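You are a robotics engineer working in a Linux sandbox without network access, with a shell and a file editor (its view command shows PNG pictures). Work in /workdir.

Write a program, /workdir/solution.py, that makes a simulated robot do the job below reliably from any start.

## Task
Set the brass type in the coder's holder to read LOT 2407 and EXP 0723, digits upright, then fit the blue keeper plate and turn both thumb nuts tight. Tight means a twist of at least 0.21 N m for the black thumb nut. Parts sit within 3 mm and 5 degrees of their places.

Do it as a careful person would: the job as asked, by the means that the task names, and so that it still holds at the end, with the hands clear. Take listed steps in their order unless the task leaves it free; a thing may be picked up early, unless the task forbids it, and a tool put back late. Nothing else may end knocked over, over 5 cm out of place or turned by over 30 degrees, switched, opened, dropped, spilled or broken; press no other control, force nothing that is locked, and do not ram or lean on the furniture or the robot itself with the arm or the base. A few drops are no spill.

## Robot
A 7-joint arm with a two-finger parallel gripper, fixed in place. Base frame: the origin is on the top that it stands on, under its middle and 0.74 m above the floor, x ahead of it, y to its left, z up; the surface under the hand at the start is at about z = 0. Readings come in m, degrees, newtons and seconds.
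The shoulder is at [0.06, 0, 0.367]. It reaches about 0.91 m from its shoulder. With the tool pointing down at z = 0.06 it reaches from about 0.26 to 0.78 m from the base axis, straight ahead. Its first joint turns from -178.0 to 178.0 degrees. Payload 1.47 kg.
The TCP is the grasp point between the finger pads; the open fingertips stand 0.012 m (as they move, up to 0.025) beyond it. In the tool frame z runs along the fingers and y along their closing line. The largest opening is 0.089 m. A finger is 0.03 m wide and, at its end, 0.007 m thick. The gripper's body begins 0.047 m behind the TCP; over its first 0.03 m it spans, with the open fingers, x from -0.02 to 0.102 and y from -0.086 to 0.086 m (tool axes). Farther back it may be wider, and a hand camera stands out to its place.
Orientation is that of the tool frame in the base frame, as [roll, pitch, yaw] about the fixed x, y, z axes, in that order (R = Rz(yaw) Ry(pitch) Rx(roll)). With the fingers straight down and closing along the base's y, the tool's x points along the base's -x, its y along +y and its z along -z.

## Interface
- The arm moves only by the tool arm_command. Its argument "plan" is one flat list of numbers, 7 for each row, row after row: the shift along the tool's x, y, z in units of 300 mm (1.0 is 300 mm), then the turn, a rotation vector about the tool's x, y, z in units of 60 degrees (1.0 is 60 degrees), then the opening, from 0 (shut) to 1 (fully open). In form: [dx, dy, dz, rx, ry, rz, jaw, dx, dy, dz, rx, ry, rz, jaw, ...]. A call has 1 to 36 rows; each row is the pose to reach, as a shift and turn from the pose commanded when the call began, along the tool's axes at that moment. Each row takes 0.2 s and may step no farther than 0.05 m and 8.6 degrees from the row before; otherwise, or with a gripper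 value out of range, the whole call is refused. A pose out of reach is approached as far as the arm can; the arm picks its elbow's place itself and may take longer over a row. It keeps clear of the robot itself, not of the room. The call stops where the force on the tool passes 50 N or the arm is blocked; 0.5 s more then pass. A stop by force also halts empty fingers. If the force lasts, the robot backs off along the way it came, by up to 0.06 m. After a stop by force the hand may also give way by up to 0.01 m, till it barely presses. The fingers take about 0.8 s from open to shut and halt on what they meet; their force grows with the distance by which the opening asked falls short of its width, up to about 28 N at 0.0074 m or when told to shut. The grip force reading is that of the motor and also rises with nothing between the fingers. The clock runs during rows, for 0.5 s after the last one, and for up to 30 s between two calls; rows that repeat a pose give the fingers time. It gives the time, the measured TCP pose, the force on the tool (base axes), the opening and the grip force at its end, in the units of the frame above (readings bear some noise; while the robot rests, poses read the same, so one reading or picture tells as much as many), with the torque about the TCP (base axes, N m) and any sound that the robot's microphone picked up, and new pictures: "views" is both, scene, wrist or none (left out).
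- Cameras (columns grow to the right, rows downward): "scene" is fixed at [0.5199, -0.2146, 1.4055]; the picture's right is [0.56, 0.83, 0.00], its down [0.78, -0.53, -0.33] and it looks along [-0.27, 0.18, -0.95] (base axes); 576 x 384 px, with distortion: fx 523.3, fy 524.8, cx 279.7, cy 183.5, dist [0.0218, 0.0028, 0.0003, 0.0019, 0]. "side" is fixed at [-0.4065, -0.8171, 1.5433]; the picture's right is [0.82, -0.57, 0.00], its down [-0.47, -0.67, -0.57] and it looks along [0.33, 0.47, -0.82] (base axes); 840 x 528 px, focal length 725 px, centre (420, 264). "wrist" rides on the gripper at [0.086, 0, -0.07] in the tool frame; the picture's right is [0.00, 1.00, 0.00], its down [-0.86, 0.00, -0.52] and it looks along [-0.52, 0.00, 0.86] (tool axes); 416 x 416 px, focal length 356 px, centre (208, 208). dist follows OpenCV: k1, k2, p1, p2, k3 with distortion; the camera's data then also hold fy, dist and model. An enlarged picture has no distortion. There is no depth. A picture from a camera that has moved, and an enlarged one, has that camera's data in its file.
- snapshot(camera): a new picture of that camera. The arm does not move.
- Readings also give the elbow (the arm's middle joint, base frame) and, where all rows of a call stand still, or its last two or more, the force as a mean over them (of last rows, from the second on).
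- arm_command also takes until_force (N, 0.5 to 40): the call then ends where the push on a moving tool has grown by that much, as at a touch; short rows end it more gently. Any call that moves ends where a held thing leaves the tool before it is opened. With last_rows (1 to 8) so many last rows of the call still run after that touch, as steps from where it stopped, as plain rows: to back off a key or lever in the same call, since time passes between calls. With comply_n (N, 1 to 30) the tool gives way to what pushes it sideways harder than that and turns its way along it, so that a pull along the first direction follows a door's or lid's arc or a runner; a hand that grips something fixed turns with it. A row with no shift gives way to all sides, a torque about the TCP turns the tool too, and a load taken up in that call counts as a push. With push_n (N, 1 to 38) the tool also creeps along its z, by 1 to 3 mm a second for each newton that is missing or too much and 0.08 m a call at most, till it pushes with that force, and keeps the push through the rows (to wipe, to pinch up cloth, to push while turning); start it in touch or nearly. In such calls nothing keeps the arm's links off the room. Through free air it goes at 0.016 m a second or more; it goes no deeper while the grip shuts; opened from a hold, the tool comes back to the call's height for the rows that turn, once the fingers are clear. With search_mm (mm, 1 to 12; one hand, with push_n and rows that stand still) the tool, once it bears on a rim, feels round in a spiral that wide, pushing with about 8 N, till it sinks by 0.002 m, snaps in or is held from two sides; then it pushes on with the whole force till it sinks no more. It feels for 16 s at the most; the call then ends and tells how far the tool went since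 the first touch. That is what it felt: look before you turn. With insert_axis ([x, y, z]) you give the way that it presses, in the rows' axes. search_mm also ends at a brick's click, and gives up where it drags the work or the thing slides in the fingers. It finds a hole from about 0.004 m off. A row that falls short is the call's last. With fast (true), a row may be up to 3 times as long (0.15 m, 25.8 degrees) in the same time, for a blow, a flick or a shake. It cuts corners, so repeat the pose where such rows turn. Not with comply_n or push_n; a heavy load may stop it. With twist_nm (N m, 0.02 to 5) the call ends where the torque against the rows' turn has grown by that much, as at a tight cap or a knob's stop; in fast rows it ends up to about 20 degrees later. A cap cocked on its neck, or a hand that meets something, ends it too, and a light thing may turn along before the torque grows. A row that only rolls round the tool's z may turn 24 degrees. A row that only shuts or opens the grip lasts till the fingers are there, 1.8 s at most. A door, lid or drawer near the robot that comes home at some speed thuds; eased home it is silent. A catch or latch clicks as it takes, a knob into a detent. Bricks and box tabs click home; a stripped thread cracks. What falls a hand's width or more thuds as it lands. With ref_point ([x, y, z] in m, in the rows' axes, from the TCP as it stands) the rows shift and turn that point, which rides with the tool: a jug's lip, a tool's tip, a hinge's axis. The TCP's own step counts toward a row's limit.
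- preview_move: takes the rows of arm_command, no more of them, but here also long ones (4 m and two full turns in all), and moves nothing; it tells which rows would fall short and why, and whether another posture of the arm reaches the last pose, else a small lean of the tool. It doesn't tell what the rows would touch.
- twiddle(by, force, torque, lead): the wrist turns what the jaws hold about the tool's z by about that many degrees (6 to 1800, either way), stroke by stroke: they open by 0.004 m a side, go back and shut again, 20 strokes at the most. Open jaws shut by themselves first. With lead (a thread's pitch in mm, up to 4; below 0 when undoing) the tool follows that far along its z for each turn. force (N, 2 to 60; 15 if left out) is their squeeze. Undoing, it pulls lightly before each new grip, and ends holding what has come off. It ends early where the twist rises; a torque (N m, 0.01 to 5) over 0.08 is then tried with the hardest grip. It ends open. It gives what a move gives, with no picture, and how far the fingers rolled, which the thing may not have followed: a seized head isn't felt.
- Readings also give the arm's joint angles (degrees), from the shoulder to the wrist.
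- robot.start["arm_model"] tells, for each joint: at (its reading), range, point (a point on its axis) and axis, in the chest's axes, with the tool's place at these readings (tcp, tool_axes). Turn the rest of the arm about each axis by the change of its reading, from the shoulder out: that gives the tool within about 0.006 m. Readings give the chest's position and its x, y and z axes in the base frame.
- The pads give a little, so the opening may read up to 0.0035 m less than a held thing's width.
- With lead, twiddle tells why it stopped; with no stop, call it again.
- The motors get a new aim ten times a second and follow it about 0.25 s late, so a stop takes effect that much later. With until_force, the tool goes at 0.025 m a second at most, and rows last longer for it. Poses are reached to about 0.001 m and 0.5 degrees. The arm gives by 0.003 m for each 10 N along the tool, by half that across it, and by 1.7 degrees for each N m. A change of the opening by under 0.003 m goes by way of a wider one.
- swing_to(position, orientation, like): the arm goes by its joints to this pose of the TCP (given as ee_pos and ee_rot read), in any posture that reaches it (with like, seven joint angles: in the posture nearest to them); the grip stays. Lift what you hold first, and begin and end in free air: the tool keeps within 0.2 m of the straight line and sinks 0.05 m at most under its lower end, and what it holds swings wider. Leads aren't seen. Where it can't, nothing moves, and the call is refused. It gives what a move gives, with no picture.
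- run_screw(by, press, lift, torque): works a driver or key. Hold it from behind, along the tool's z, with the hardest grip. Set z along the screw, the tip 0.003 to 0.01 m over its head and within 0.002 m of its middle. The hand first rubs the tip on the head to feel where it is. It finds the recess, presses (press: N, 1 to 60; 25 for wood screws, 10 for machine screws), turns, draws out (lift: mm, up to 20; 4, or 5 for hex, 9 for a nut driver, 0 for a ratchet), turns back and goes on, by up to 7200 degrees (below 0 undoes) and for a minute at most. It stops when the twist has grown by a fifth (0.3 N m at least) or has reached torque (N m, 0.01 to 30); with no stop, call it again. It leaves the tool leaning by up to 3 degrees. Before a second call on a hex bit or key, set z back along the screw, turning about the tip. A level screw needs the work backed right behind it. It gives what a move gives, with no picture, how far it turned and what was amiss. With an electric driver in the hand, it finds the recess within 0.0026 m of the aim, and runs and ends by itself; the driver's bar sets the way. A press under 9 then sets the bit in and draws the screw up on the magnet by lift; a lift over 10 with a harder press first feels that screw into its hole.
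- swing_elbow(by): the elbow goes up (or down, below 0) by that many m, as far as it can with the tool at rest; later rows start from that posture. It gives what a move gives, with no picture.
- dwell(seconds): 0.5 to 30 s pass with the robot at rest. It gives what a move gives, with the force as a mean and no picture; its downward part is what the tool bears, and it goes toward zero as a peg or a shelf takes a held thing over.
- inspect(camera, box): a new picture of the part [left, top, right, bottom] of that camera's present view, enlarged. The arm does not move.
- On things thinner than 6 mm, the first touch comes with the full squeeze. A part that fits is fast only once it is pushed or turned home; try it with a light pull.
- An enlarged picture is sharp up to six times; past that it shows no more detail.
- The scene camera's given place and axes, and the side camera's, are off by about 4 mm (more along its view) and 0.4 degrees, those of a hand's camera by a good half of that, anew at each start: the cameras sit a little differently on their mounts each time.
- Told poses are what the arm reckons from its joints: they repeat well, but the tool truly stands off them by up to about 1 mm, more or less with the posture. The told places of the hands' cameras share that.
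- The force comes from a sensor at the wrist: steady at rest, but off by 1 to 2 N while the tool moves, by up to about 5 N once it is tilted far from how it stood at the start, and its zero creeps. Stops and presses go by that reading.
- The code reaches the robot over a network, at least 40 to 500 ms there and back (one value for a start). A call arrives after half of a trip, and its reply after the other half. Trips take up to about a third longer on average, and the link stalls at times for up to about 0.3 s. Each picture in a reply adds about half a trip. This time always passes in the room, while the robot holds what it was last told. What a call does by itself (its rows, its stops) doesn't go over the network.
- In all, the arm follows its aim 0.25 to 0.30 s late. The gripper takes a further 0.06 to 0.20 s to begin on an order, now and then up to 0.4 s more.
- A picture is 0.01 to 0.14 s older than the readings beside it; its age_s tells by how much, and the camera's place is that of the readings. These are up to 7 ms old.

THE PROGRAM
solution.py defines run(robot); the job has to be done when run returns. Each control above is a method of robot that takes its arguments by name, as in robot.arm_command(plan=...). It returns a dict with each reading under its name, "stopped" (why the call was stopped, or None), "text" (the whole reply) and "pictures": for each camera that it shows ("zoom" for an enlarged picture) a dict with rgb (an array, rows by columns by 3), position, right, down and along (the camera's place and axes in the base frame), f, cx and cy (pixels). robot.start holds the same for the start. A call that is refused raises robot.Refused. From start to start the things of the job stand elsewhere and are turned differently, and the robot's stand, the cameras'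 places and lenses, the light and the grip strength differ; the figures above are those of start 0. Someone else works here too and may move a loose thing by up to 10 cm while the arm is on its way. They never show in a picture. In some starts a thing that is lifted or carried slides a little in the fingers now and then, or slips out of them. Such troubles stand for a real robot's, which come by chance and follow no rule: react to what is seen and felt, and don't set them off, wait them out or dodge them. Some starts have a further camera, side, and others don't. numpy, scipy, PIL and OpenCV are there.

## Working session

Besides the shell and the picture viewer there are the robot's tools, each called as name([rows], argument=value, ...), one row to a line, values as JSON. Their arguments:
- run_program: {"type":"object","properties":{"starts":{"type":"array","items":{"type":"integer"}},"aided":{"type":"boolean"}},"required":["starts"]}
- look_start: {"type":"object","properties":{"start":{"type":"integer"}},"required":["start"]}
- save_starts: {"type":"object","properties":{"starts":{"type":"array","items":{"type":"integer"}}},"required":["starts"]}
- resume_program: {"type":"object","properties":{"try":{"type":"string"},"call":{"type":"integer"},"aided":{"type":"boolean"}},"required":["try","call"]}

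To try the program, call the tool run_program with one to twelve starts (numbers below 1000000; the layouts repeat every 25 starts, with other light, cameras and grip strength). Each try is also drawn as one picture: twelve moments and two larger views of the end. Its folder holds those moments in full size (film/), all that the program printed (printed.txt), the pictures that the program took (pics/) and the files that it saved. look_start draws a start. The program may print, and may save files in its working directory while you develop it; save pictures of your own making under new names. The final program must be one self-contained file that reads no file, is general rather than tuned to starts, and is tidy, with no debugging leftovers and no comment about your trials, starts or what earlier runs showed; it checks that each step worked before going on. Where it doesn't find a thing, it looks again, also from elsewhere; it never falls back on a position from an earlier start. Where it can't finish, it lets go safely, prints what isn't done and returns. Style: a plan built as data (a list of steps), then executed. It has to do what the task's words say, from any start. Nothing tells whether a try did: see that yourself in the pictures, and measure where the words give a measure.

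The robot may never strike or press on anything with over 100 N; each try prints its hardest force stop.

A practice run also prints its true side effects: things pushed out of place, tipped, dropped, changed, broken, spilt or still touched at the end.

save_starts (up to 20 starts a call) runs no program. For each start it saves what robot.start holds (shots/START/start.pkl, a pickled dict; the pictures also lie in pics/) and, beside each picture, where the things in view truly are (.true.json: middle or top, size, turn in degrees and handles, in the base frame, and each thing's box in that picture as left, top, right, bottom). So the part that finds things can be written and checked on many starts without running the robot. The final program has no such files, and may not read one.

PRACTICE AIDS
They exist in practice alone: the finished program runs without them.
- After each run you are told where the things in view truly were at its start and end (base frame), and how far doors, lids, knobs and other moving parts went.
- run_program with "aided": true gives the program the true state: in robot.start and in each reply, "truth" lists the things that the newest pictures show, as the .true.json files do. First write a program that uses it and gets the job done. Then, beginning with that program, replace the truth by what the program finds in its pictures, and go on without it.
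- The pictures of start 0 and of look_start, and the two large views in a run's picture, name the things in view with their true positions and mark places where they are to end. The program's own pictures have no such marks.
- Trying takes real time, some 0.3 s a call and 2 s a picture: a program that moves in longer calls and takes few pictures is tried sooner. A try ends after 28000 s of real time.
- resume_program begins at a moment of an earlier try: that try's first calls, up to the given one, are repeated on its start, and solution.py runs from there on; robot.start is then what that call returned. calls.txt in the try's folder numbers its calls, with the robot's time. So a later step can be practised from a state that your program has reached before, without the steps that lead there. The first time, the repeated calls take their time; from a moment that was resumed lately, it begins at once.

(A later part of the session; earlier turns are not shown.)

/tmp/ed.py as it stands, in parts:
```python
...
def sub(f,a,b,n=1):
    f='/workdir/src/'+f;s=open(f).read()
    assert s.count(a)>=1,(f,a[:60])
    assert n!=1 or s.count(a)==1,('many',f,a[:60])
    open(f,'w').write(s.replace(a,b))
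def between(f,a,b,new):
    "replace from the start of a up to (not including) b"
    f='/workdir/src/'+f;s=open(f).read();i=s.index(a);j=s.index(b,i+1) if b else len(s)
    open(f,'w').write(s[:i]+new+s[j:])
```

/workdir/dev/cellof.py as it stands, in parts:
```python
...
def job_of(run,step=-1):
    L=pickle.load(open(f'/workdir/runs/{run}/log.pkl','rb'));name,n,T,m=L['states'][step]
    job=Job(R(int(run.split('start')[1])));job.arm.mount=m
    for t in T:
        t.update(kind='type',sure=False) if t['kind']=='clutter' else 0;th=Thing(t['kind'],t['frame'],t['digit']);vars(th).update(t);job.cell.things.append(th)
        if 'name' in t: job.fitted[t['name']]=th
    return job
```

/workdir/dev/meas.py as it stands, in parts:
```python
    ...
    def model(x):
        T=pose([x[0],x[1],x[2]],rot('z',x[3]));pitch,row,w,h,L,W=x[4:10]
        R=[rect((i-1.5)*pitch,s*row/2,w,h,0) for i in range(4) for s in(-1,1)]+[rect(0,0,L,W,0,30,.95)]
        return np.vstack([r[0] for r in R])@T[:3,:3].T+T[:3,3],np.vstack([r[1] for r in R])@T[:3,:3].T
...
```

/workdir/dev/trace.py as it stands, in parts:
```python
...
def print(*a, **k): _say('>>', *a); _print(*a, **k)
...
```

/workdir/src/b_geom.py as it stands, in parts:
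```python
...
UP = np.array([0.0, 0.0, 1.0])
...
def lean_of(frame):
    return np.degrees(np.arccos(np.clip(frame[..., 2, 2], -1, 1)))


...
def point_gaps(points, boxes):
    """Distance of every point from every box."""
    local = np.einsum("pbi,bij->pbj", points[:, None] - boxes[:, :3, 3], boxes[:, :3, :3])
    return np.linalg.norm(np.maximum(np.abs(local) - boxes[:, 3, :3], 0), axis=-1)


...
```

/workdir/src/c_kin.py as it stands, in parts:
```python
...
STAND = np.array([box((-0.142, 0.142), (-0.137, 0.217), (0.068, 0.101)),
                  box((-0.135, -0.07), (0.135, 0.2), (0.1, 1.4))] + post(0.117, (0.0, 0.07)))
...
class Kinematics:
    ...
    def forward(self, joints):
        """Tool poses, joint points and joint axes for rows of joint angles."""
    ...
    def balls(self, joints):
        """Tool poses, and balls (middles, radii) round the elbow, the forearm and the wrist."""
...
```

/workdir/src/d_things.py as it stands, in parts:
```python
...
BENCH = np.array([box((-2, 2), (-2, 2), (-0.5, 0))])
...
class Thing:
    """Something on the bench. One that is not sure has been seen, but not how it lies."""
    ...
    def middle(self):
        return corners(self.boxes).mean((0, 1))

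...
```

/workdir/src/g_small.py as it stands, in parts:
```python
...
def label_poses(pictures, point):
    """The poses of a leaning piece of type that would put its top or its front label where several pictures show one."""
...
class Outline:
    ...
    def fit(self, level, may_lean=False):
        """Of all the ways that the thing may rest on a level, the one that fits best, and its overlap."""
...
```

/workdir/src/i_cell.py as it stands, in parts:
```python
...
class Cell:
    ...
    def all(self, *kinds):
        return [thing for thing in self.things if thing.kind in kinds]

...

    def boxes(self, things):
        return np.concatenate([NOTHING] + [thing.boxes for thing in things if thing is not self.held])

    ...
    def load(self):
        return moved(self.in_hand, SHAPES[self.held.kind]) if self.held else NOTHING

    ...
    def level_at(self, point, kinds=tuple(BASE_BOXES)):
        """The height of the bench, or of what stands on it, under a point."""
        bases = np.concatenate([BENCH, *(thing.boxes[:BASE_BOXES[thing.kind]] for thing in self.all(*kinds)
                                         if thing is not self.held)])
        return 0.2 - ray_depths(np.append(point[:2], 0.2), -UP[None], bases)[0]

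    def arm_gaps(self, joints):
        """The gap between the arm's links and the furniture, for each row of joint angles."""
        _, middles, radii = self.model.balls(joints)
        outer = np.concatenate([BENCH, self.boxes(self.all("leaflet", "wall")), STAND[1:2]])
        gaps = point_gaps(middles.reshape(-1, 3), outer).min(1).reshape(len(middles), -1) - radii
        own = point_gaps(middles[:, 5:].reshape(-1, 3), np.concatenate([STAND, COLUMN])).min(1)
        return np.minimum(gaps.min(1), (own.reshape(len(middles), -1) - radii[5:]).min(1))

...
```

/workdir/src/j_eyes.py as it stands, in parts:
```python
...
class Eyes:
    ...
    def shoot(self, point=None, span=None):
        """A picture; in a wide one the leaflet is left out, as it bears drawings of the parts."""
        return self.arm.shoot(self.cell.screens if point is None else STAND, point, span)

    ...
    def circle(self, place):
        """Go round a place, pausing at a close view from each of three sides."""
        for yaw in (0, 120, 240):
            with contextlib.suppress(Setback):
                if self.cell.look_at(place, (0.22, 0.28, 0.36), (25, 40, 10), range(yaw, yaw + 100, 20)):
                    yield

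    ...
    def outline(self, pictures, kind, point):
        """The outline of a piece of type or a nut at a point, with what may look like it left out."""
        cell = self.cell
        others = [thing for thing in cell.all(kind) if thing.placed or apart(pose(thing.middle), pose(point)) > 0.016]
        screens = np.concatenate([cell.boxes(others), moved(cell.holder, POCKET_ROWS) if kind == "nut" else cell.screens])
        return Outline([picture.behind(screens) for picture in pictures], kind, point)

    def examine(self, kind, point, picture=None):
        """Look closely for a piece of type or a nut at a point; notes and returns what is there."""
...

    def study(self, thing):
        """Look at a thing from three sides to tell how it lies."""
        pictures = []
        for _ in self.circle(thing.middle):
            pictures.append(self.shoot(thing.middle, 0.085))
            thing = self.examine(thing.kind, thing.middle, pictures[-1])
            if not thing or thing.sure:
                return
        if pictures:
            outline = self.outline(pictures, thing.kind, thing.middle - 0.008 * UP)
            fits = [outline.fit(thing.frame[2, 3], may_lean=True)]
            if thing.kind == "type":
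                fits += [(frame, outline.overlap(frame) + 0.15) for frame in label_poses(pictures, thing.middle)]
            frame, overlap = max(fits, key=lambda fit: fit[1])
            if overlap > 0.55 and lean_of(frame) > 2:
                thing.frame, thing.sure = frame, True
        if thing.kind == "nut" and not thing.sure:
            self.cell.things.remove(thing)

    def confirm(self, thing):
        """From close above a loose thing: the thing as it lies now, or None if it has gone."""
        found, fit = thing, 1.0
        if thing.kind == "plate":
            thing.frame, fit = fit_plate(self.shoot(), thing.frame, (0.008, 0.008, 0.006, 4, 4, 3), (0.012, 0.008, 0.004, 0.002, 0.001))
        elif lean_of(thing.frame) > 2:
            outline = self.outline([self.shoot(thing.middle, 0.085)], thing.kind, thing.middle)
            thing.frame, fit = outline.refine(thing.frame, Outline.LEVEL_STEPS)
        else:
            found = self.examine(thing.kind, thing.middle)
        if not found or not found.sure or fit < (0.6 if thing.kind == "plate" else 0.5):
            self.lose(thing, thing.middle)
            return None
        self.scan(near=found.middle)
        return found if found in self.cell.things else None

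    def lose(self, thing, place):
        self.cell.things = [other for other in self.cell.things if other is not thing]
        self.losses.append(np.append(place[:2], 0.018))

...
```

```bash
cd /workdir && cat dev/s2.py dev/vis.py dev/cellof.py; sed -n '100,112p;255,285p' runs/032_start11/trace.txt | cut -c1-250; python3 -W ignore dev/s2.py 032_start15:269-271,274-279,316-318 032_start11:185-187,194-196
```

```text
"s2.py RUN:i,i,a-b ... -> pics/s.png"
exec(open('/workdir/dev/vis.py').read())
L=[]
for a in sys.argv[1:]:
    run,ids=a.split(':');P,S=load(run)
    for x in ids.split(','):
        L+=[p for p in P if p.n==int(x[1:])] if x[0]=='n' else (P[int(x.split('-')[0]):int(x.split('-')[1])+1] if '-' in x else [P[int(x)]])
show(L,ncol=min(5,len(L)),h=260)
import glob,pickle,json,sys,time
sys.path.insert(0,'/workdir');from tile import tile
exec(''.join(open(f).read() for f in sorted(glob.glob('/workdir/src/*.py'))))
np.set_printoptions(precision=4,suppress=True,linewidth=200)
M0=pose((0.0853,0,-0.07))@turn('xyz',(-31.13,0,90))
def loadlog(run,w=0.089):
    L=pickle.load(open(f'/workdir/runs/{run}/log.pkl','rb'));out=[]
    for p in L:
        if p['tag']=='arm':continue
        P=Picture(p,p['T'],M0,np.concatenate([moved(p['T'],hand_boxes(w)[:9]),STAND]));P.tag=p['tag'];P.truth=p['truth'];out.append(P)
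    return out
def truths(n):
    S={}
    for f in glob.glob(f'/workdir/shots/{n}/pics/*.true.json'):
        for t in json.load(open(f))['things']: S[(t['name'],tuple(t['centre']))]=t
    for f in glob.glob(f'/workdir/runs/007_start{n}/log.pkl'):
        for p in pickle.load(open(f,'rb')):
            for t in p['truth'] or []: S[(t['name'],tuple(t['centre']))]=t
    return list(S.values())
def ortho(P,frame,xs,ys):
    X=np.stack(np.broadcast_arrays(xs[None],ys[:,None],0.),-1);u=P.project(apply(frame,X))
    return np.dstack([sample(P.rgb[...,c].copy(),u) for c in range(3)]),u
def load(run):
    L=pickle.load(open(f'/workdir/runs/{run}/log.pkl','rb'));out=[]
    for p in L['pics']:
        P=Picture(p,p['tool'],p['mount'],p['screens']);P.n=p['n'];P.width=p['width'];out.append(P)
    return out,L['states']
def show(Ps,out='/workdir/pics/s.png',ncol=4,h=None,marks=None):
    ims=[]
    for k,P in enumerate(Ps):
        im=P.rgb.astype(np.uint8).copy()
        for u in (P.project(marks[k]) if marks and marks[k] is not None else ()): cv2.circle(im,tuple(np.round(u-.5).astype(int)),1,(0,255,0),-1)
        cv2.putText(im,f'#{P.n}',(4,16),0,.55,(255,0,0),2);ims.append(im)
    tile(ims,out,ncol,h)
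exec(open('/workdir/dev/vis.py').read())
class R:
    def __init__(s,n): s.start=pickle.load(open(f'/workdir/shots/{n%25}/start.pkl','rb'))
def job_of(run,step=-1):
    L=pickle.load(open(f'/workdir/runs/{run}/log.pkl','rb'));name,n,T,m=L['states'][step]
    job=Job(R(int(run.split('start')[1])));job.arm.mount=m
    for t in T:
        t.update(kind='type',sure=False) if t['kind']=='clutter' else 0;th=Thing(t['kind'],t['frame'],t['digit']);vars(th).update(t);job.cell.things.append(th)
        if 'name' in t: job.fitted[t['name']]=th
    return job
781s #467 RAISED swing_to was refused: it found no way there; nothing moved swing_to [ 39.  16.   8. 130.  73.  13. -71.] [438.4 380.8 183.2] y43.6 l146.7 [ 45.   5.   8. 141. 131.  -6. -44.] [370.  282.6 180.4]
786s #471   holder [-0.1 -0.1  0.2] r[-0. -0.  0.]
786s #472   measure type 7 [1.3 0.1 1.3] r[-0.  -1.4  0. ] pic 151
792s #474   pressed [0.7 0.7 0.1] r[-0.  -0.1  0.2] F [-1.0, -0.3, 1.5] [-0.08, -0.09, 0.03] q5 143
796s #478   measure type 7 [0.7 0.5 0.8] r[-0.  -1.4  0.2] pic 152
796s #478 == set the 2 in place 3 of EXP
807s #484 confirm type None None [0. 0. 0.] r[ 0.  0. -0.]
816s #490 took type None True (110, 'aside', 'awk', np.int64(0)) w 0.0139 q5 -6
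827s #496 CALL arm_command  stopped in row 8: the arm was blocked (forearm on something  [] F [0.5, 3.1, -0.1] [-0.18, 0.08, -0.33] w 0.0139 None [501.7 372.9  45. ] y29.9 l109.4 [ 67  75 -19 117  23 -72  23]
835s #504 review [519.5 385.6  18. ] [('t', '2', 0)]
840s #508 confirm type 2 2 [0.1 0.1 0. ] r[0.  0.  0.1]
848s #513 took type 2 True (170, '', 'awk', np.int64(0)) w 0.0139 q5 -5
854s #517   holder [-0.   0.2  0.2] r[-0. -0.  0.]
2398s #1286 study nut [ 302.6 -185.5   25. ] [('n', None, array([ 298.8, -203.2,   17.1]), [-0.44, -0.04, -0.9])] pic 439
2422s #1290 confirm nut None None [-1.4 -0.9  0.7] r[-3.5 -0.3 -7.2]
2422s #1290 took nut None False (60, 'aside', 'awk', np.int64(0)) w 0.0429 q5 -59
2429s #1294 confirm nut None None [ 0.5 -0.1 -0.2] r[-0.9 -0.1 -1.8]
2437s #1299 took nut None True (60, 'aside', 'awk', np.int64(0)) w 0.0296 q5 -46
2468s #1318 study nut [ 312.  -253.1   18. ] [('n', None, array([ 312. , -253.3,   14.4]), [-1.0, 0.0, 0.0])] pic 449
2468s #1318 review [ 310.9 -253.1   18. ] [('n', None, 90)]
2498s #1325 confirm nut None None [ 0.   0.5 -0. ] r[-0.  0.  0.]
2506s #1331 took nut None True (140, 'aside', 'awk', np.int64(0)) w 0.0296 q5 -150
2528s #1346 review [ 310.9 -251.1   18. ] [('n', None, 0)]
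2534s #1351 confirm nut None None [-0.3 -0.1  0. ] r[ 0. -0.  0.]
2543s #1356 took nut None True (180, '', 'awk', np.int64(0)) w 0.0296 q5 0
2546s #1358   measure nut None [-0.6  0.1  0.3] r[0.1 0.5 0. ] pic 458
2551s #1360 CALL arm_command  stopped in row 4: the force on the tool passed its limit at  [] F [-1.0, 0.2, 2.7] [0.18, -0.2, 0.02] w 0.0287 None [ 275.9 -123.    77.6] y-49.7 l179.1 [-32   2   2 173  -1   4  21]
2551s #1360   pressed [1.1 1.  8.4] r[ 0.4 -0.3  0.5] F [-1.0, 0.2, 2.7] [0.18, -0.2, 0.02] q5 -1
2555s #1361   stroke True [0.0, -0.14, 0.05] [-4.3, 1.3, 0.8] [ 273.7 -122.2   77.2] [-17.   2. -14. 172.  -6.   6. 145.]
2560s #1364   measure nut None [-0.8  0.5 -0.9] r[-0.3  0.8 -0. ] pic 459
2571s #1369   stroke True [-0.14, -0.36, 0.05] [7.1, 0.5, -7.3] [ 276.7 -121.8   75.9] [-12.   3. -15. 172.  10.   5. 134.]
2587s #1377   stroke True [0.04, -0.19, 0.02] [3.2, 0.8, 1.1] [ 275.2 -121.8   76. ] [ -9.   3. -16. 173.  14.   4. 131.]
2597s #1381   stroke True [0.17, -0.23, 0.01] [3.8, -3.2, -2.9] [ 275.7 -122.    74.9] [ -4.   3. -21. 172.  14.   5. 131.]
2608s #1385   stroke True [-0.12, -0.08, 0.05] [1.1, -0.1, 4.7] [ 275.6 -122.1   74.6] [ -3.   4. -20. 172.  19.   5. 127.]
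2624s #1394   stroke True [0.04, -0.02, 0.05] [-0.7, 0.4, 10.6] [ 275.3 -122.    74.5] [  6.   4. -30. 172.  17.   5. 130.]
2635s #1398   stroke True [0.06, -0.4, 0.02] [7.3, -1.6, -10.7] [ 275.6 -122.    74.6] [  3.   4. -26. 172.  23.   5. 124.]
2647s #1403   stroke True [0.06, -0.1, 0.05] [-1.3, 0.7, 12.1] [ 275.5 -121.9   73.7] [  6.   5. -26. 172.  30.   4. 120.]
2661s #1409   stroke True [-0.06, -0.24, 0.02] [3.5, -1.6, 1.0] [ 275.8 -122.1   73.1] [ 11.   5. -31. 171.  29.   5. 121.]
2675s #1416   stroke True [-0.08, -0.26, 0.02] [3.5, 0.3, 0.9] [ 275.5 -122.    72.9] [ 13.   5. -33. 171.  30.   5. 120.]
2688s #1422   stroke True [-0.09, -0.17, 0.05] [2.6, -0.6, 0.8] [ 275.5 -122.1   71.5] [  9.   6. -28. 170.  37.   5. 114.]
2700s #1427   stroke True [0.01, -0.08, 0.05] [2.8, -0.1, 4.4] [ 276.3 -122.    72.2] [ 13.   6. -32. 171.  35.   6. 116.]
2715s #1435   stroke True [0.04, -0.38, -0.01] [7.4, -0.5, -10.8] [ 275.9 -122.    71.4] [ 10.   6. -28. 170.  39.   5. 114.]
2729s #1442   stroke True [0.1, -0.3, -0.01] [1.0, -2.5, 0.8] [ 275.3 -122.2   70.9] [ 10.   6. -28. 170.  40.   5. 113.]
2741s #1447   stroke True [0.02, -0.32, 0.0] [3.0, -1.7, -2.8] [ 275.5 -122.3   70.9] [ 12.   6. -30. 170.  41.   5. 112.]
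```

View /workdir/pics/s.png

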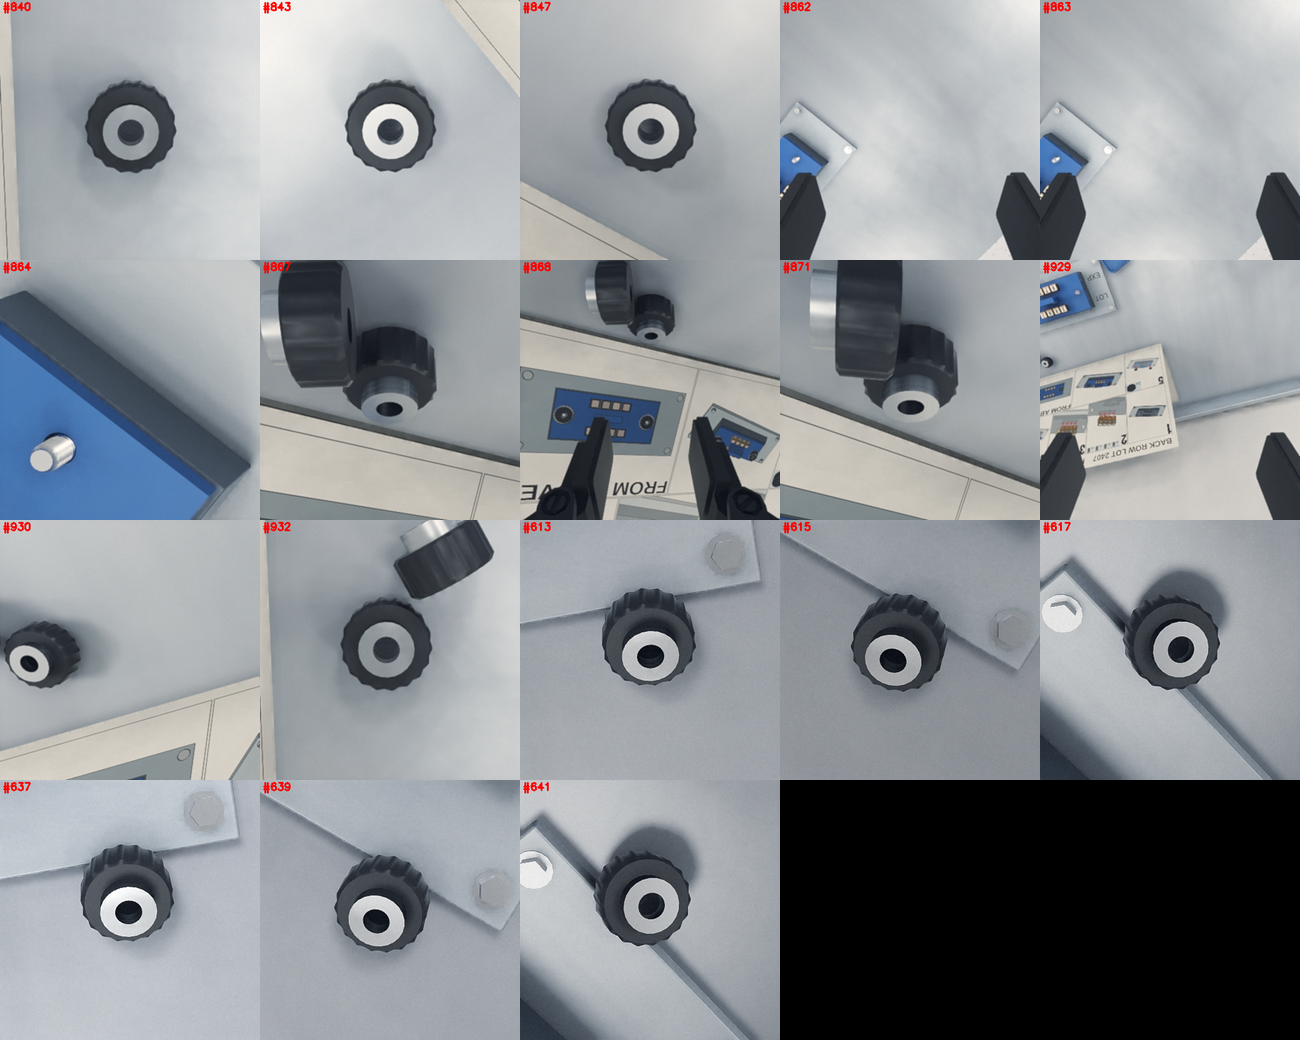

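```bash
cd /workdir && cat dev/t17.py; cat > dev/t18.py <<'E'
exec(open('/workdir/dev/cellof.py').read())
for run,step,sets in (('032_start11',-3,[([185,186,187],(.299,-.204)),([194,195,196],(.299,-.205))]),('032_start15',-1,[([317,318],(.607,.366)),([357,358,359],(.607,.366))])):
    P,S=load(run);job=job_of(run,step);job.cell.things=[t for t in job.cell.things if t.kind!='nut']
    for ids,xy in sets:
        pt=np.array([*xy,.018]);lv=job.cell.level_at(pt)
        for i in ids:
            o=job.eyes.outline([P[i]],'nut',pt-.008*UP);t=time.time()
            print(run,i,lv,[ (round(r[1],2), round(lean_of(r[0])) if r[0] is not None else None) for r in (o.fit(lv),o.fit(lv,True))],round(time.time()-t,1))
        o=job.eyes.outline([P[i] for i in ids],'nut',pt-.008*UP);f,v=o.fit(lv,True);print('  all',round(v,2),f[2,:3],Thing('nut',f).middle)
E
python3 -W ignore dev/t18.py
```

```text
"refit all logged studies of runs"
exec(open('/workdir/dev/cellof.py').read())
import re
for run in sys.argv[1:]:
    P,S=load(run);out=[]
    L=[(m[1],int(m[0]),np.array(m[2].split(),float)/1e3,m[3],int(m[4])) for m in re.findall(r'#(\d+) study (\w+) \[([^\]]*)\] (\[.*\]) pic (\d+)',open(f'runs/{run}/trace.txt').read())]
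    if run=='031_start16': L=L[:2]
    for kind,n,pt,res,i in L[:9]:
        if res=='[]' or kind!='type': continue
        job=job_of(run,max(k for k,s in enumerate(S) if s[1]<=n));c=job.cell;c.things=[t for t in c.things if t.placed or t.kind not in('type','nut') or t.digit in list('1568')]
        if not c.all('holder'):continue
        Q=[p for p in P[i-2:i+1] if p.focal>400];h,v=job.eyes.outline(Q,kind,pt-.008*UP).fit(c.level_at(pt),True)
        old=re.search(r"array\(\[([^\]]*)\]\), (\[[^\]]*\])",res)
        if h is not None: out.append(f"{v:.2f} {np.linalg.norm(Thing(kind,h).middle*1e3-np.array(old[1].split(','),float)):.0f}mm {h[2,:3].round(1).tolist()}"+('' if np.allclose(h[2,:3],eval(old[2]),atol=.15) else '<>'+old[2])+'T'*int(c.level_at(pt)>.002))
    print(run,' | '.join(out).replace('-0.0','0').replace('.0,',',').replace('.0]',']'),flush=True)
032_start11 185 -2.0000667788622195e-13 [(np.float32(0.68), 45), (np.float32(0.74), 150)] 6.9
032_start11 186 -2.0000667788622195e-13 [(np.float32(0.67), 0), (np.float32(0.74), 150)] 7.1
032_start11 187 -2.0000667788622195e-13 [(np.float32(0.55), 45), (np.float32(0.57), 165)] 7.0
  all 0.64 [-0.3743 -0.059  -0.9254] [ 0.2989 -0.2036  0.0176]
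032_start11 194 -2.0000667788622195e-13 [(np.float32(0.67), 45), (np.float32(0.75), 154)] 7.0
032_start11 195 -2.0000667788622195e-13 [(np.float32(0.68), 45), (np.float32(0.74), 150)] 6.8
032_start11 196 -2.0000667788622195e-13 [(np.float32(0.56), 45), (np.float32(0.56), 45)] 7.1
  all 0.65 [-0.3696 -0.0445 -0.9281] [ 0.2993 -0.2034  0.0176]
032_start15 317 -2.0000667788622195e-13 [(np.float32(0.74), 180), (np.float32(0.74), 180)] 5.6
032_start15 318 -2.0000667788622195e-13 [(np.float32(0.81), 180), (np.float32(0.81), 180)] 7.2
  all 0.75 [ 0.  0. -1.] [0.6077 0.3662 0.012 ]
032_start15 357 -2.0000667788622195e-13 [(np.float32(0.71), 180), (np.float32(0.71), 180)] 5.8
032_start15 358 -2.0000667788622195e-13 [(np.float32(0.81), 180), (np.float32(0.81), 180)] 7.4
032_start15 359 -2.0000667788622195e-13 [(np.float32(0.36), 45), (np.float32(0.36), 45)] 7.1
  all 0.5 [0.0698 0.0242 0.9973] [0.607  0.3664 0.0005]
```

```bash
cd /workdir && sed -n '494,499p' runs/032_start11/calls.txt | cut -c1-400; grep -h "blocked" runs/0[23]*/trace.txt | cut -c1-220; cat > dev/t19.py <<'E'
exec(open('/workdir/dev/cellof.py').read())
job=job_of('032_start11',15);c=job.cell
q=np.array([67,75,-19,117,23,-72,23.])
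T,m,r=c.model.balls(q);print(T[0],c.arm_gaps(q))
for a,b in zip(m[0],r):print(a,b,round(a[2]-b,3),[ (k,round(point_gaps(a[None],c.boxes(c.all(k))).min()-b,3)) for k in('leaflet','wall','tray')])
print(c.model.forward(q)[1][0],c.model.forward(q)[2][0])
print([(t.kind,t.digit,t.middle.round(3)) for t in c.things])
E
python3 -W ignore dev/t19.py; ls runs/032_start11 runs/032_start11/film; for r in runs/03[12]*; do echo -n "$r:$(grep -c 'study.*\[\] pic' $r/trace.txt) "; done
```

```text
494 826.7 s arm_command
495 827.8 s arm_command
496 829.5 s arm_command
497 831.4 s swing_to
498 833.2 s swing_to
499 834.9 s arm_command
827s #496 CALL arm_command  stopped in row 8: the arm was blocked (forearm on something  [] F [0.5, 3.1, -0.1] [-0.18, 0.08, -0.33] w 0.0139 None [501.7 372.9  45. ] y29.9 l109.4 [ 67  75 -19 117  23 -72  23]
1092s #693 CALL arm_command  stopped in row 8: the arm was blocked (forearm on something  [] F [0.1, 1.9, -0.5] [-0.14, 0.02, -0.2] w 0.014 None [440.7 330.6  55. ] y29.5 l109.8 [ 72  73 -19 131  26 -81  28]
[[ 0.2923  0.4944  0.8186  0.501 ]
 [ 0.1578 -0.8692  0.4686  0.3745]
 [ 0.9432 -0.0078 -0.3321  0.046 ]
 [ 0.      0.      0.      1.    ]] [0.0018]
[0.1214 0.1449 0.4093] 0.07 0.339 [('leaflet', np.float64(0.415)), ('wall', np.float64(0.463)), ('tray', np.float64(0.331))]
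[0.1705 0.2605 0.4429] 0.085 0.358 [('leaflet', np.float64(0.378)), ('wall', np.float64(0.4)), ('tray', np.float64(0.344))]
[0.1912 0.2655 0.3951] 0.115 0.28 [('leaflet', np.float64(0.308)), ('wall', np.float64(0.349)), ('tray', np.float64(0.266))]
[0.2444 0.3074 0.3132] 0.085 0.228 [('leaflet', np.float64(0.259)), ('wall', np.float64(0.326)), ('tray', np.float64(0.216))]
[0.272  0.2642 0.2366] 0.065 0.172 [('leaflet', np.float64(0.214)), ('wall', np.float64(0.318)), ('tray', np.float64(0.168))]
[0.3157 0.1993 0.1598] 0.06 0.1 [('leaflet', np.float64(0.142)), ('wall', np.float64(0.279)), ('tray', np.float64(0.092))]
[0.3217 0.1851 0.0799] 0.06 0.02 [('leaflet', np.float64(0.099)), ('wall', np.float64(0.273)), ('tray', np.float64(0.016))]
[0.2932 0.222  0.0618] 0.06 0.002 [('leaflet', np.float64(0.12)), ('wall', np.float64(0.302)), ('tray', np.float64(-0.002))]
[0.2963 0.2573 0.129 ] 0.06 0.069 [('leaflet', np.float64(0.148)), ('wall', np.float64(0.299)), ('tray', np.float64(0.065))]
[0.3372 0.2807 0.1124] 0.052 0.06 [('leaflet', np.float64(0.116)), ('wall', np.float64(0.266)), ('tray', np.float64(0.049))]
[[ 0.0599 -0.0001  0.3671]
 [ 0.0599 -0.0001  0.3671]
 [ 0.1705  0.2605  0.4429]
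 [ 0.1912  0.2655  0.3951]
 [ 0.2932  0.222   0.0618]
 [ 0.2932  0.222   0.0618]
 [ 0.3783  0.3043  0.0958]] [[ 0.      0.      1.    ]
 [-0.9205  0.3908  0.    ]
 [ 0.3776  0.8891  0.2588]
 [-0.8374  0.4471 -0.3145]
 [ 0.1809 -0.3163 -0.9313]
 [-0.5693  0.7385 -0.3614]
 [ 0.8186  0.4686 -0.3321]]
[('holder', None, array([ 0.274, -0.05 ,  0.011])), ('wall', None, array([ 0.814, -0.055,  1.   ])), ('leaflet', None, array([0.557, 0.025, 0.084])), ('tray', None, array([0.28 , 0.236, 0.006])), ('plate', None, array([ 0.428, -0.332,  0.013])), ('type', '5', array([0.28 , 0.167, 0.021])), ('type', '6', array([0.227, 0.167, 0.021])), ('type', '8', array([0.228, 0.212, 0.021])), ('nut', None, array([ 0.116, -0.348,  0.008])), ('nut', None, array([ 0.282, -0.242,  0.008])), ('type', '2', array([ 0.299, -0.024,  0.031])), ('type', '4', array([ 0.299, -0.042,  0.031])), ('type', '1', array([0.332, 0.212, 0.021])), ('type', '3', array([0.402, 0.067, 0.017])), ('type', '0', array([ 0.298, -0.06 ,  0.031])), ('type', '7', array([ 0.298, -0.078,  0.031])), ('type', None, array([0.519, 0.385, 0.007])), ('type', '0', array([ 0.251, -0.023,  0.031])), ('type', '7', array([ 0.251, -0.041,  0.031]))]
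runs/032_start11:
calls.txt
film
film.png
log.pkl
pics
printed.txt
solution.py
trace.txt

runs/032_start11/film:
00_0s.png
01_54s.png
02_150s.png
03_248s.png
04_383s.png
05_735s.png
06_905s.png
07_1247s.png
08_1540s.png
09_1900s.png
10_2599s.png
11_2810s.png
runs/031_start0:2 runs/031_start1:1 runs/031_start12:2 runs/031_start13:1 runs/031_start14:5 runs/031_start16:0 runs/031_start18:0 runs/031_start19:0 runs/031_start3:0 runs/031_start5:1 runs/031_start6:5 runs/031_start8:7 runs/032_start10:1 runs/032_start11:39 runs/032_start14:3 runs/032_start15:20 runs/032_start16:0 runs/032_start17:0 runs/032_start2:1 runs/032_start4:2 runs/032_start6:2 runs/032_start7:11 runs/032_start8:2 runs/032_start9:3 
```

```bash
cd /workdir && cat > /tmp/e.py <<'E'
exec(open('/workdir/dev/ed.py').read())
sub('i_cell.py','''        """The gap between the arm's links and the furniture, for each row of joint angles."""''','''        """The gap between the arm's links and all else, for each row of joint angles."""''')
sub('i_cell.py','''np.concatenate([BENCH, self.boxes(self.all("leaflet", "wall")), STAND[1:2]])''','''np.concatenate([BENCH, self.boxes(self.things), STAND[1:2]])''')
sub('i_cell.py','''    def boxes(self, things):''','''    def forget(self, thing):
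        self.things = [other for other in self.things if other is not thing]

    def boxes(self, things):''')
between('j_eyes.py','    def study(self, thing):','    def confirm(self','''    def study(self, thing):
        """Look at a thing from three sides to tell how it lies; one of the views may miss it."""
        pictures, misses = [], 0
        for _ in self.circle(thing.middle):
            picture = self.shoot(thing.middle, 0.085)
            found = self.examine(thing.kind, thing.middle, picture)
            misses += not found
            if misses > 1 or found and found.sure:
                return
            if found:
                thing, pictures = found, pictures + [picture]
        self.cell.forget(thing)
        if pictures:
            outline = self.outline(pictures, thing.kind, thing.middle - 0.008 * UP)
            fits = [outline.fit(thing.frame[2, 3], may_lean=True)]
            if thing.kind == "type":
                fits += [(frame, outline.overlap(frame) + 0.15) for frame in label_poses(pictures, thing.middle)]
            frame, overlap = max(fits, key=lambda fit: fit[1])
            if overlap > 0.55 and lean_of(frame) > 2:
                thing.frame, thing.sure = frame, True
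        if thing.sure or thing.kind == "type" and not misses:
            self.cell.things.append(thing)

''')
sub('j_eyes.py','''        self.cell.things = [other for other in self.cell.things if other is not thing]
        self.losses''','''        self.cell.forget(thing)
        self.losses''')
E
python3 /tmp/e.py; cat dev/ed.py; sed -n '/def study/,/def confirm/p' src/j_eyes.py | tail -8; cat dev/t3.py dev/t16.py
```

```text
import re
def sub(f,a,b,n=1):
    f='/workdir/src/'+f;s=open(f).read()
    assert s.count(a)>=1,(f,a[:60])
    assert n!=1 or s.count(a)==1,('many',f,a[:60])
    open(f,'w').write(s.replace(a,b))
def between(f,a,b,new):
    "replace from the start of a up to (not including) b"
    f='/workdir/src/'+f;s=open(f).read();i=s.index(a);j=s.index(b,i+1) if b else len(s)
    open(f,'w').write(s[:i]+new+s[j:])
                fits += [(frame, outline.overlap(frame) + 0.15) for frame in label_poses(pictures, thing.middle)]
            frame, overlap = max(fits, key=lambda fit: fit[1])
            if overlap > 0.55 and lean_of(frame) > 2:
                thing.frame, thing.sure = frame, True
        if thing.sure or thing.kind == "type" and not misses:
            self.cell.things.append(thing)

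    def confirm(self, thing):
import time;t0=time.time()
exec(open('/workdir/dev/vis.py').read())
names='zero one two three four five six seven eight'.split()
class R:pass
def cell_of(n):
    r=R();r.start=pickle.load(open(f'/workdir/shots/{n}/start.pkl','rb'));c=Cell(Arm(r));T=truths(n)
    Ps=[]
    for cam,p in r.start['pictures'].items():
        Ps.append(Picture(p,pose(p['position'],np.array([p['right'],p['down'],p['along']]).T),np.eye(4),STAND))
    for t in T:
        k={'brass':'type','black':'nut','leaflet':'leaflet'}.get(t['name'].split()[0]) or t['name'].split()[-1]
        F=flat(*t['centre'][:2],max(0,t['foot_top_z'][0]),t['yaw'])
        if k=='leaflet':F=F@shift(0,-.0965)
        if k=='type' and t['tilt']>50:F=resting('type',turn('x',96),(*t['centre'][:2],t['yaw']),0)
        c.things.append(Thing(k,F,str(names.index(t['name'].split()[-1])) if k=='type' else None))
    s,H,_=locate(Ps,HOLDER_PATTERN)
    if not c.all('leaflet'): c.things.append(Thing('leaflet',locate(Ps,LEAFLET_PATTERN)[1]))
    L=c.all('leaflet')[0].frame
    H=flat(*H[:2,3],0,yaw_of(H)+180*(abs(wrap(yaw_of(H)-yaw_of(L)))>90))
    D=inverse(H)@L
    if not(.15<D[1,3]<.22 and abs(yaw_of(D))<9): H=flat(*apply(L,(0,-.185,0)),round(yaw_of(L)/45)*45);s=0
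    c.things+=[Thing('holder',H),Thing('wall',H)];return c,s
def tl(g): return round(np.degrees(np.arcsin(g.tool[2,0])))
if __name__=='__main__':
  for n in map(int,sys.argv[1:]):
    c,s=cell_of(n);o=[];t0=time.time();H=c.holder
    steps=[('type',d,[H@P]) for d,P in zip('24070723',POCKETS)]+[('plate',None,[H@shift(z=.03)@w for w in SAME_WAYS['plate']])]+[('nut',None,[H@shift(x,0,.036)@w for w in SAME_WAYS['nut']]) for x in(-.072,.072)]
    for k,d,goals in steps[:8]:
        for th in c.loose('type'):
            m=th.digit==d and Errand(c,th,goals).move
            if m and m.aside is not None: o.append(f'out{d}:{tl(m.grasp)}'+'!'*m.taking.awkward);th.frame=raised(m.aside,-.003)
    c.arm.joints=np.array([0,-10,0,105,0,85,0.]);c.arm.width=.028
    for k,d,goals in steps:
        th=[t for t in c.loose(k) if t.digit==d]
        if not th:o.append('?');continue
        th=min(th,key=lambda t:apart(t.frame,H));w=''
        try:
            for i in range(3):
                m=Errand(c,th,goals).move
                if not m: raise Setback('no move')
                g,r=m.grasp,m.taking;w+=f'{tl(g)}'+'!'*r.awkward+'F'*int(abs(r.joints[4])>70);w+='+'*(len(c.route(r.joints))-1);c.arm.joints=r.joints;c.arm.tool=r.hover
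                c.held=th;c.grasp=g;r=c.reaches(th,goals if m.aside is None else [m.aside],g,seating=m.aside is None)[0];w+='^'*r.awkward+'f'*int(abs(r.joints[4])>70);w+='*'*(len(c.route(r.joints))-1);c.arm.joints=r.joints;c.arm.tool=r.hover;c.held=None;th.frame=raised(r.frame,-.003*(m.aside is not None))
                if m.aside is None:break
                w+='>'
            else:w+='LOOP'
        except Setback as e: w+=f' FAIL {e} {th.frame[:2,3]}';c.held=None;th.frame=goals[0]
        th.placed=True;o.append(w)
    print(n,round(s,2),H[:2,3],' | '.join(o),round(time.time()-t0,1),flush=True)
"random fallen poses: offline planner check. args: layouts"
import sys;A=list(map(int,sys.argv[1:]));__name__='x'
exec(open('/workdir/dev/t3.py').read())
for n in A:
    c,s=cell_of(n);H=c.holder;rng=np.random.default_rng(n);o=[]
    cases=[('type',r) for r in (2,3,4,1)]+[('nut',1),('nut',2)]
    for k,ri in cases:
        L=[t for t in c.loose(k) if k=='nut' or t.digit in '24073'];th=L[rng.integers(len(L))];old=th.frame
        for _ in range(200):
            xy=old[:2,3]+rng.normal(0,.035,2);F=resting(k,RESTS[k][ri],(*xy,rng.uniform(0,360)),c.level_at(xy))
            if box_gap(moved(raised(F,.0005),SHAPES[k]),c.obstacles(but=th))>0:break
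        th.frame=F;goals=[H@POCKETS[rng.integers(8)]] if k=='type' else [H@shift(.072,0,.036)@w for w in SAME_WAYS['nut']]
        c.arm.joints=np.array([0,-10,0,105,0,85,0.]);c.arm.width=.028;w=f'{k[0]}{ri}:';t0=time.time()
        try:
            for i in range(5):
                m=Errand(c,th,goals).move
                if not m: raise Setback('no move')
                g,r=m.grasp,m.taking;w+=f'{round(180-lean_of(r.tool))}'+'!'*r.awkward+'F'*int(abs(r.joints[4])>70);c.route(r.joints);c.arm.joints=r.joints;c.arm.tool=r.hover
                c.held=th;c.grasp=g;r=c.reaches(th,goals if m.aside is None else [m.aside],g,seating=m.aside is None)[0];w+='^'*r.awkward+'f'*int(abs(r.joints[4])>70);c.route(r.joints);c.arm.joints=r.joints;c.arm.tool=r.hover;c.held=None;th.frame=raised(r.frame,-.003)
                if m.aside is None:break
                w+='>'
            else:w+='LOOP'
        except Setback as e: w+=f' FAIL {e} {th.frame[:3,3].round(3)} gap {box_gap(moved(F,SHAPES[k]),c.obstacles(but=th)[1:]):.3f}';c.held=None
        th.frame=old;o.append(w+f' {time.time()-t0:.0f}s')
    print(n,' | '.join(o),flush=True)
```

```bash
cd /workdir && (python3 -W ignore dev/t3.py $(seq 0 2 24) > /tmp/a.txt & python3 -W ignore dev/t3.py $(seq 1 2 23) > /tmp/b.txt; wait); sort -n /tmp/a.txt /tmp/b.txt | cut -c1-200; grep -h "Setback.*\(slipped\|not in the fingers\)" runs/0{18,2[0-9],3[0-2]}_*/printed.txt | grep slipped | sed 's/(set.*)/(set)/; s/(make.*)/(set)/' | sort | uniq -c
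```

```text
0 0.62 [ 0.2749 -0.045 ] 0 | 0 | 0+* | 0+* | 10+f* | 10+f* | 10++f* | 10+* | 10 | 0^f* | 0+ 22.9
1 0.84 [ 0.5795 -0.1964] 0* | 0 | 0 | 0 | 20+* | 0+ | 0+* | 10F+* | 30+** | -10+>0 | 0+ 18.9
2 0.8 [ 0.3453 -0.272 ] out7:-20 | 0* | 0+* | 0+* | 0 | 0+* | 0 | 20+* | 0+ | 0+* | 0 | -10>0 14.8
3 0.83 [ 0.2725 -0.1375] out2:-20 | out0:-20 | out7:-30 | 0 | 0+* | 0+* | 0 | -10++** | 0+f** | 0+++** | 0+* | 0+** | 0f** | 0+ 28.9
4 0.82 [ 0.276  -0.0513] 0+ | 0 | 0* | 0+* | 10F+f* | 10++f* | 10+f* | 10++* | 10 | 0^f* | 0+ 22.1
5 0.8 [ 0.251  -0.2755] out0:-10 | 0* | 0+ | 0* | 0 | 0+* | 0 | 0+* | 0+* | 0 | -10>0 | -10F+**>0* 19.1
6 0.72 [0.2786 0.2486] 0 | 0+* | 0+* | 0 | 10+* | 0+ | 0+* | 0 | 0+* | 0 | 10F+*>0 10.9
7 0.86 [0.4385 0.0511] out7:30 | 0+* | 0+* | 0+* | 0 | 0++* | 0+* | 30+*>0* | 0+* | 0+** | 0 | 10F++*>0 20.5
8 0.81 [ 0.27   -0.1562] out0:10 | 0 | 0+* | 0 | 0+ | 10F+++f*** | 0++* | 0+* | 0 | 0+* | 0f** | 0+ 16.3
9 0.79 [0.4418 0.0538] out4:40 | 0* | 0 | 0 | 0+* | 0+ | 0 | 10+* | 0 | 0* | 0F+* | -20F++**>0 17.3
10 0.86 [0.3764 0.0201] out2:0 | 0 | 0+* | 0+* | 0 | 0 | 0+** | 10+* | 0 | 0+* | 0 | 0 12.0
11 0.86 [ 0.2775 -0.0439] out2:-20 | 0+ | 0 | 0 | 0 | 10++f* | 10+f* | 10+f* | 10+f* | 0++f** | 0+f* | 0+ 33.6
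12 0.8 [ 0.5146 -0.1255] 0+* | 0* | 0+ | 0 | 0 | 0+* | 0+* | 0+* | 0+* | 0* | 0+*>0 10.0
13 0.79 [0.271  0.1465] 0 | 0 | 0+* | 0 | 0+* | 0+* | 10+* | 10+* | 0* | 0 | -10F++*>0f* 18.6
14 0.84 [0.3351 0.0435] 0 | 0 | 0 | 0 | 0+* | 0+* | 0++* | 0+ | 0+* | 0 | 0 6.7
15 0.85 [0.4978 0.2165] 0 | 0+* | 0 | 0 | 0+++*** | 0 | 0 | 0* | -20+**>0 | 0+* | 0+ 9.8
16 0.84 [ 0.5136 -0.2027] out0:-80 | out0:-40 | 0 | 0* | 0F++** | 0 | 0++* | 0++* | 0 | 10 | 20+* | 0 | 0 14.0
17 0.88 [0.273  0.2485] out7:-10 | 0+* | 0 | 0+ | 0+* | 0+* | 0+* | 0+* | 0 | 0+* | 0 | 0>0 19.1
18 0.88 [ 0.225  -0.1956] 30+++* | -10++>0* | 0+* | 0* | 10+++** | 0* | 0+* | 0+* | 0 | 0^f* | 0+ 19.4
19 0.61 [ 0.2765 -0.0976] 0+ | 0+* | 10F++** | 0 | 20+* | 10 | 10+* | 0* | 0+* | 0^f* | 0+ 21.2
20 0.8 [0.4343 0.0548] out7:-30 | 0 | 0+ | 0* | 0 | 0+* | 0+* | 0+* | 0+* | 0+* | -10F+*>0 | 0+ 18.6
21 0.85 [0.3687 0.0522] out2:-10 | 0* | 0+* | 0 | 0+* | 0+* | 0+* | 10++f* | 0+* | 20F++**>0* | -10>0 | 0 20.3
22 0 [0.2784 0.2131] out3:-10 | 0+* | 0+ | 0+* | 0* | 30++* | 0+* | 0+*>0 | 0* | 0+* | 0 | 0 20.0
23 0.81 [ 0.5079 -0.1203] out2:0 | out4:-10 | 0 | 0+* | 0 | 0+* | 0 | 0+ | 10++* | 0+* | 20+** | 0 | 0+ 15.7
24 0.85 [0.2685 0.143 ] 0+ | 0+* | 0 | 0 | 0+ | 10+* | 10+* | 10 | 0+* | 0 | 10F++**>0f* 20.7
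      4 Setback (fit the keeper plate): the held thing slipped out of the fingers
     27 Setback (set): the held thing slipped out of the fingers
      2 Setback (tighten the left thumb nut): the held thing slipped out of the fingers
      5 Setback (tighten the right thumb nut): the held thing slipped out of the fingers
```

```bash
cd /workdir; (timeout 520 python3 -W ignore dev/t16.py 0 3 11 16 > /tmp/a.txt & timeout 520 python3 -W ignore dev/t16.py 5 9 18 22 > /tmp/b.txt; wait); sort -n /tmp/a.txt /tmp/b.txt | cut -c1-300
```

```text
0 t2:50>20Ff 4s | t3:50>20 3s | t4:6>26>10f 8s | t1:0>30F>50F>20 11s | n1:40>40F>0 7s | n2:40>0 3s
3 t2:30>0 1s | t3:50>0 1s | t4:44F>36>10 6s | t1:0>50>50>0 5s | n1:40>40F>0 6s | n2:40>0 3s
5 t2:50F>0 1s | t3:0>50F>0 4s | t4:34>26>0 3s | t1:50F>50>0 1s | n1:40>40F>0 6s | n2:50>0 3s
9 t2:0>20>0 3s | t3:40>50>0 3s | t4:4>26>0 3s | t1: FAIL no move [0.94  0.284 0.036] gap 0.050 9s | n1:40>40F>0 5s | n2:50>0 2s
11 t2:0>30>0 3s | t3:10>30F>0 4s | t4:6>36>10f 8s | t1:20>50F>20 7s | n1:40>40F>0 7s | n2:40>0 4s
16 t2:50>0 1s | t3:10F>50F>0 6s | t4:14>26F>0 6s | t1:50>50F>0 2s | n1:40>40>0 8s | n2:40>0 4s
18 t2:50>0 1s | t3:0>30f>0 4s | t4:36>0 1s | t1:50>40>0 2s | n1:40>40F>0 5s | n2:50F>0 3s
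22 t2:10>50>0 4s | t3:40>50>0 4s | t4:56F>0 1s | t1:20f>20f>0 1s | n1:40>50F>0 8s | n2:40>0 4s
```

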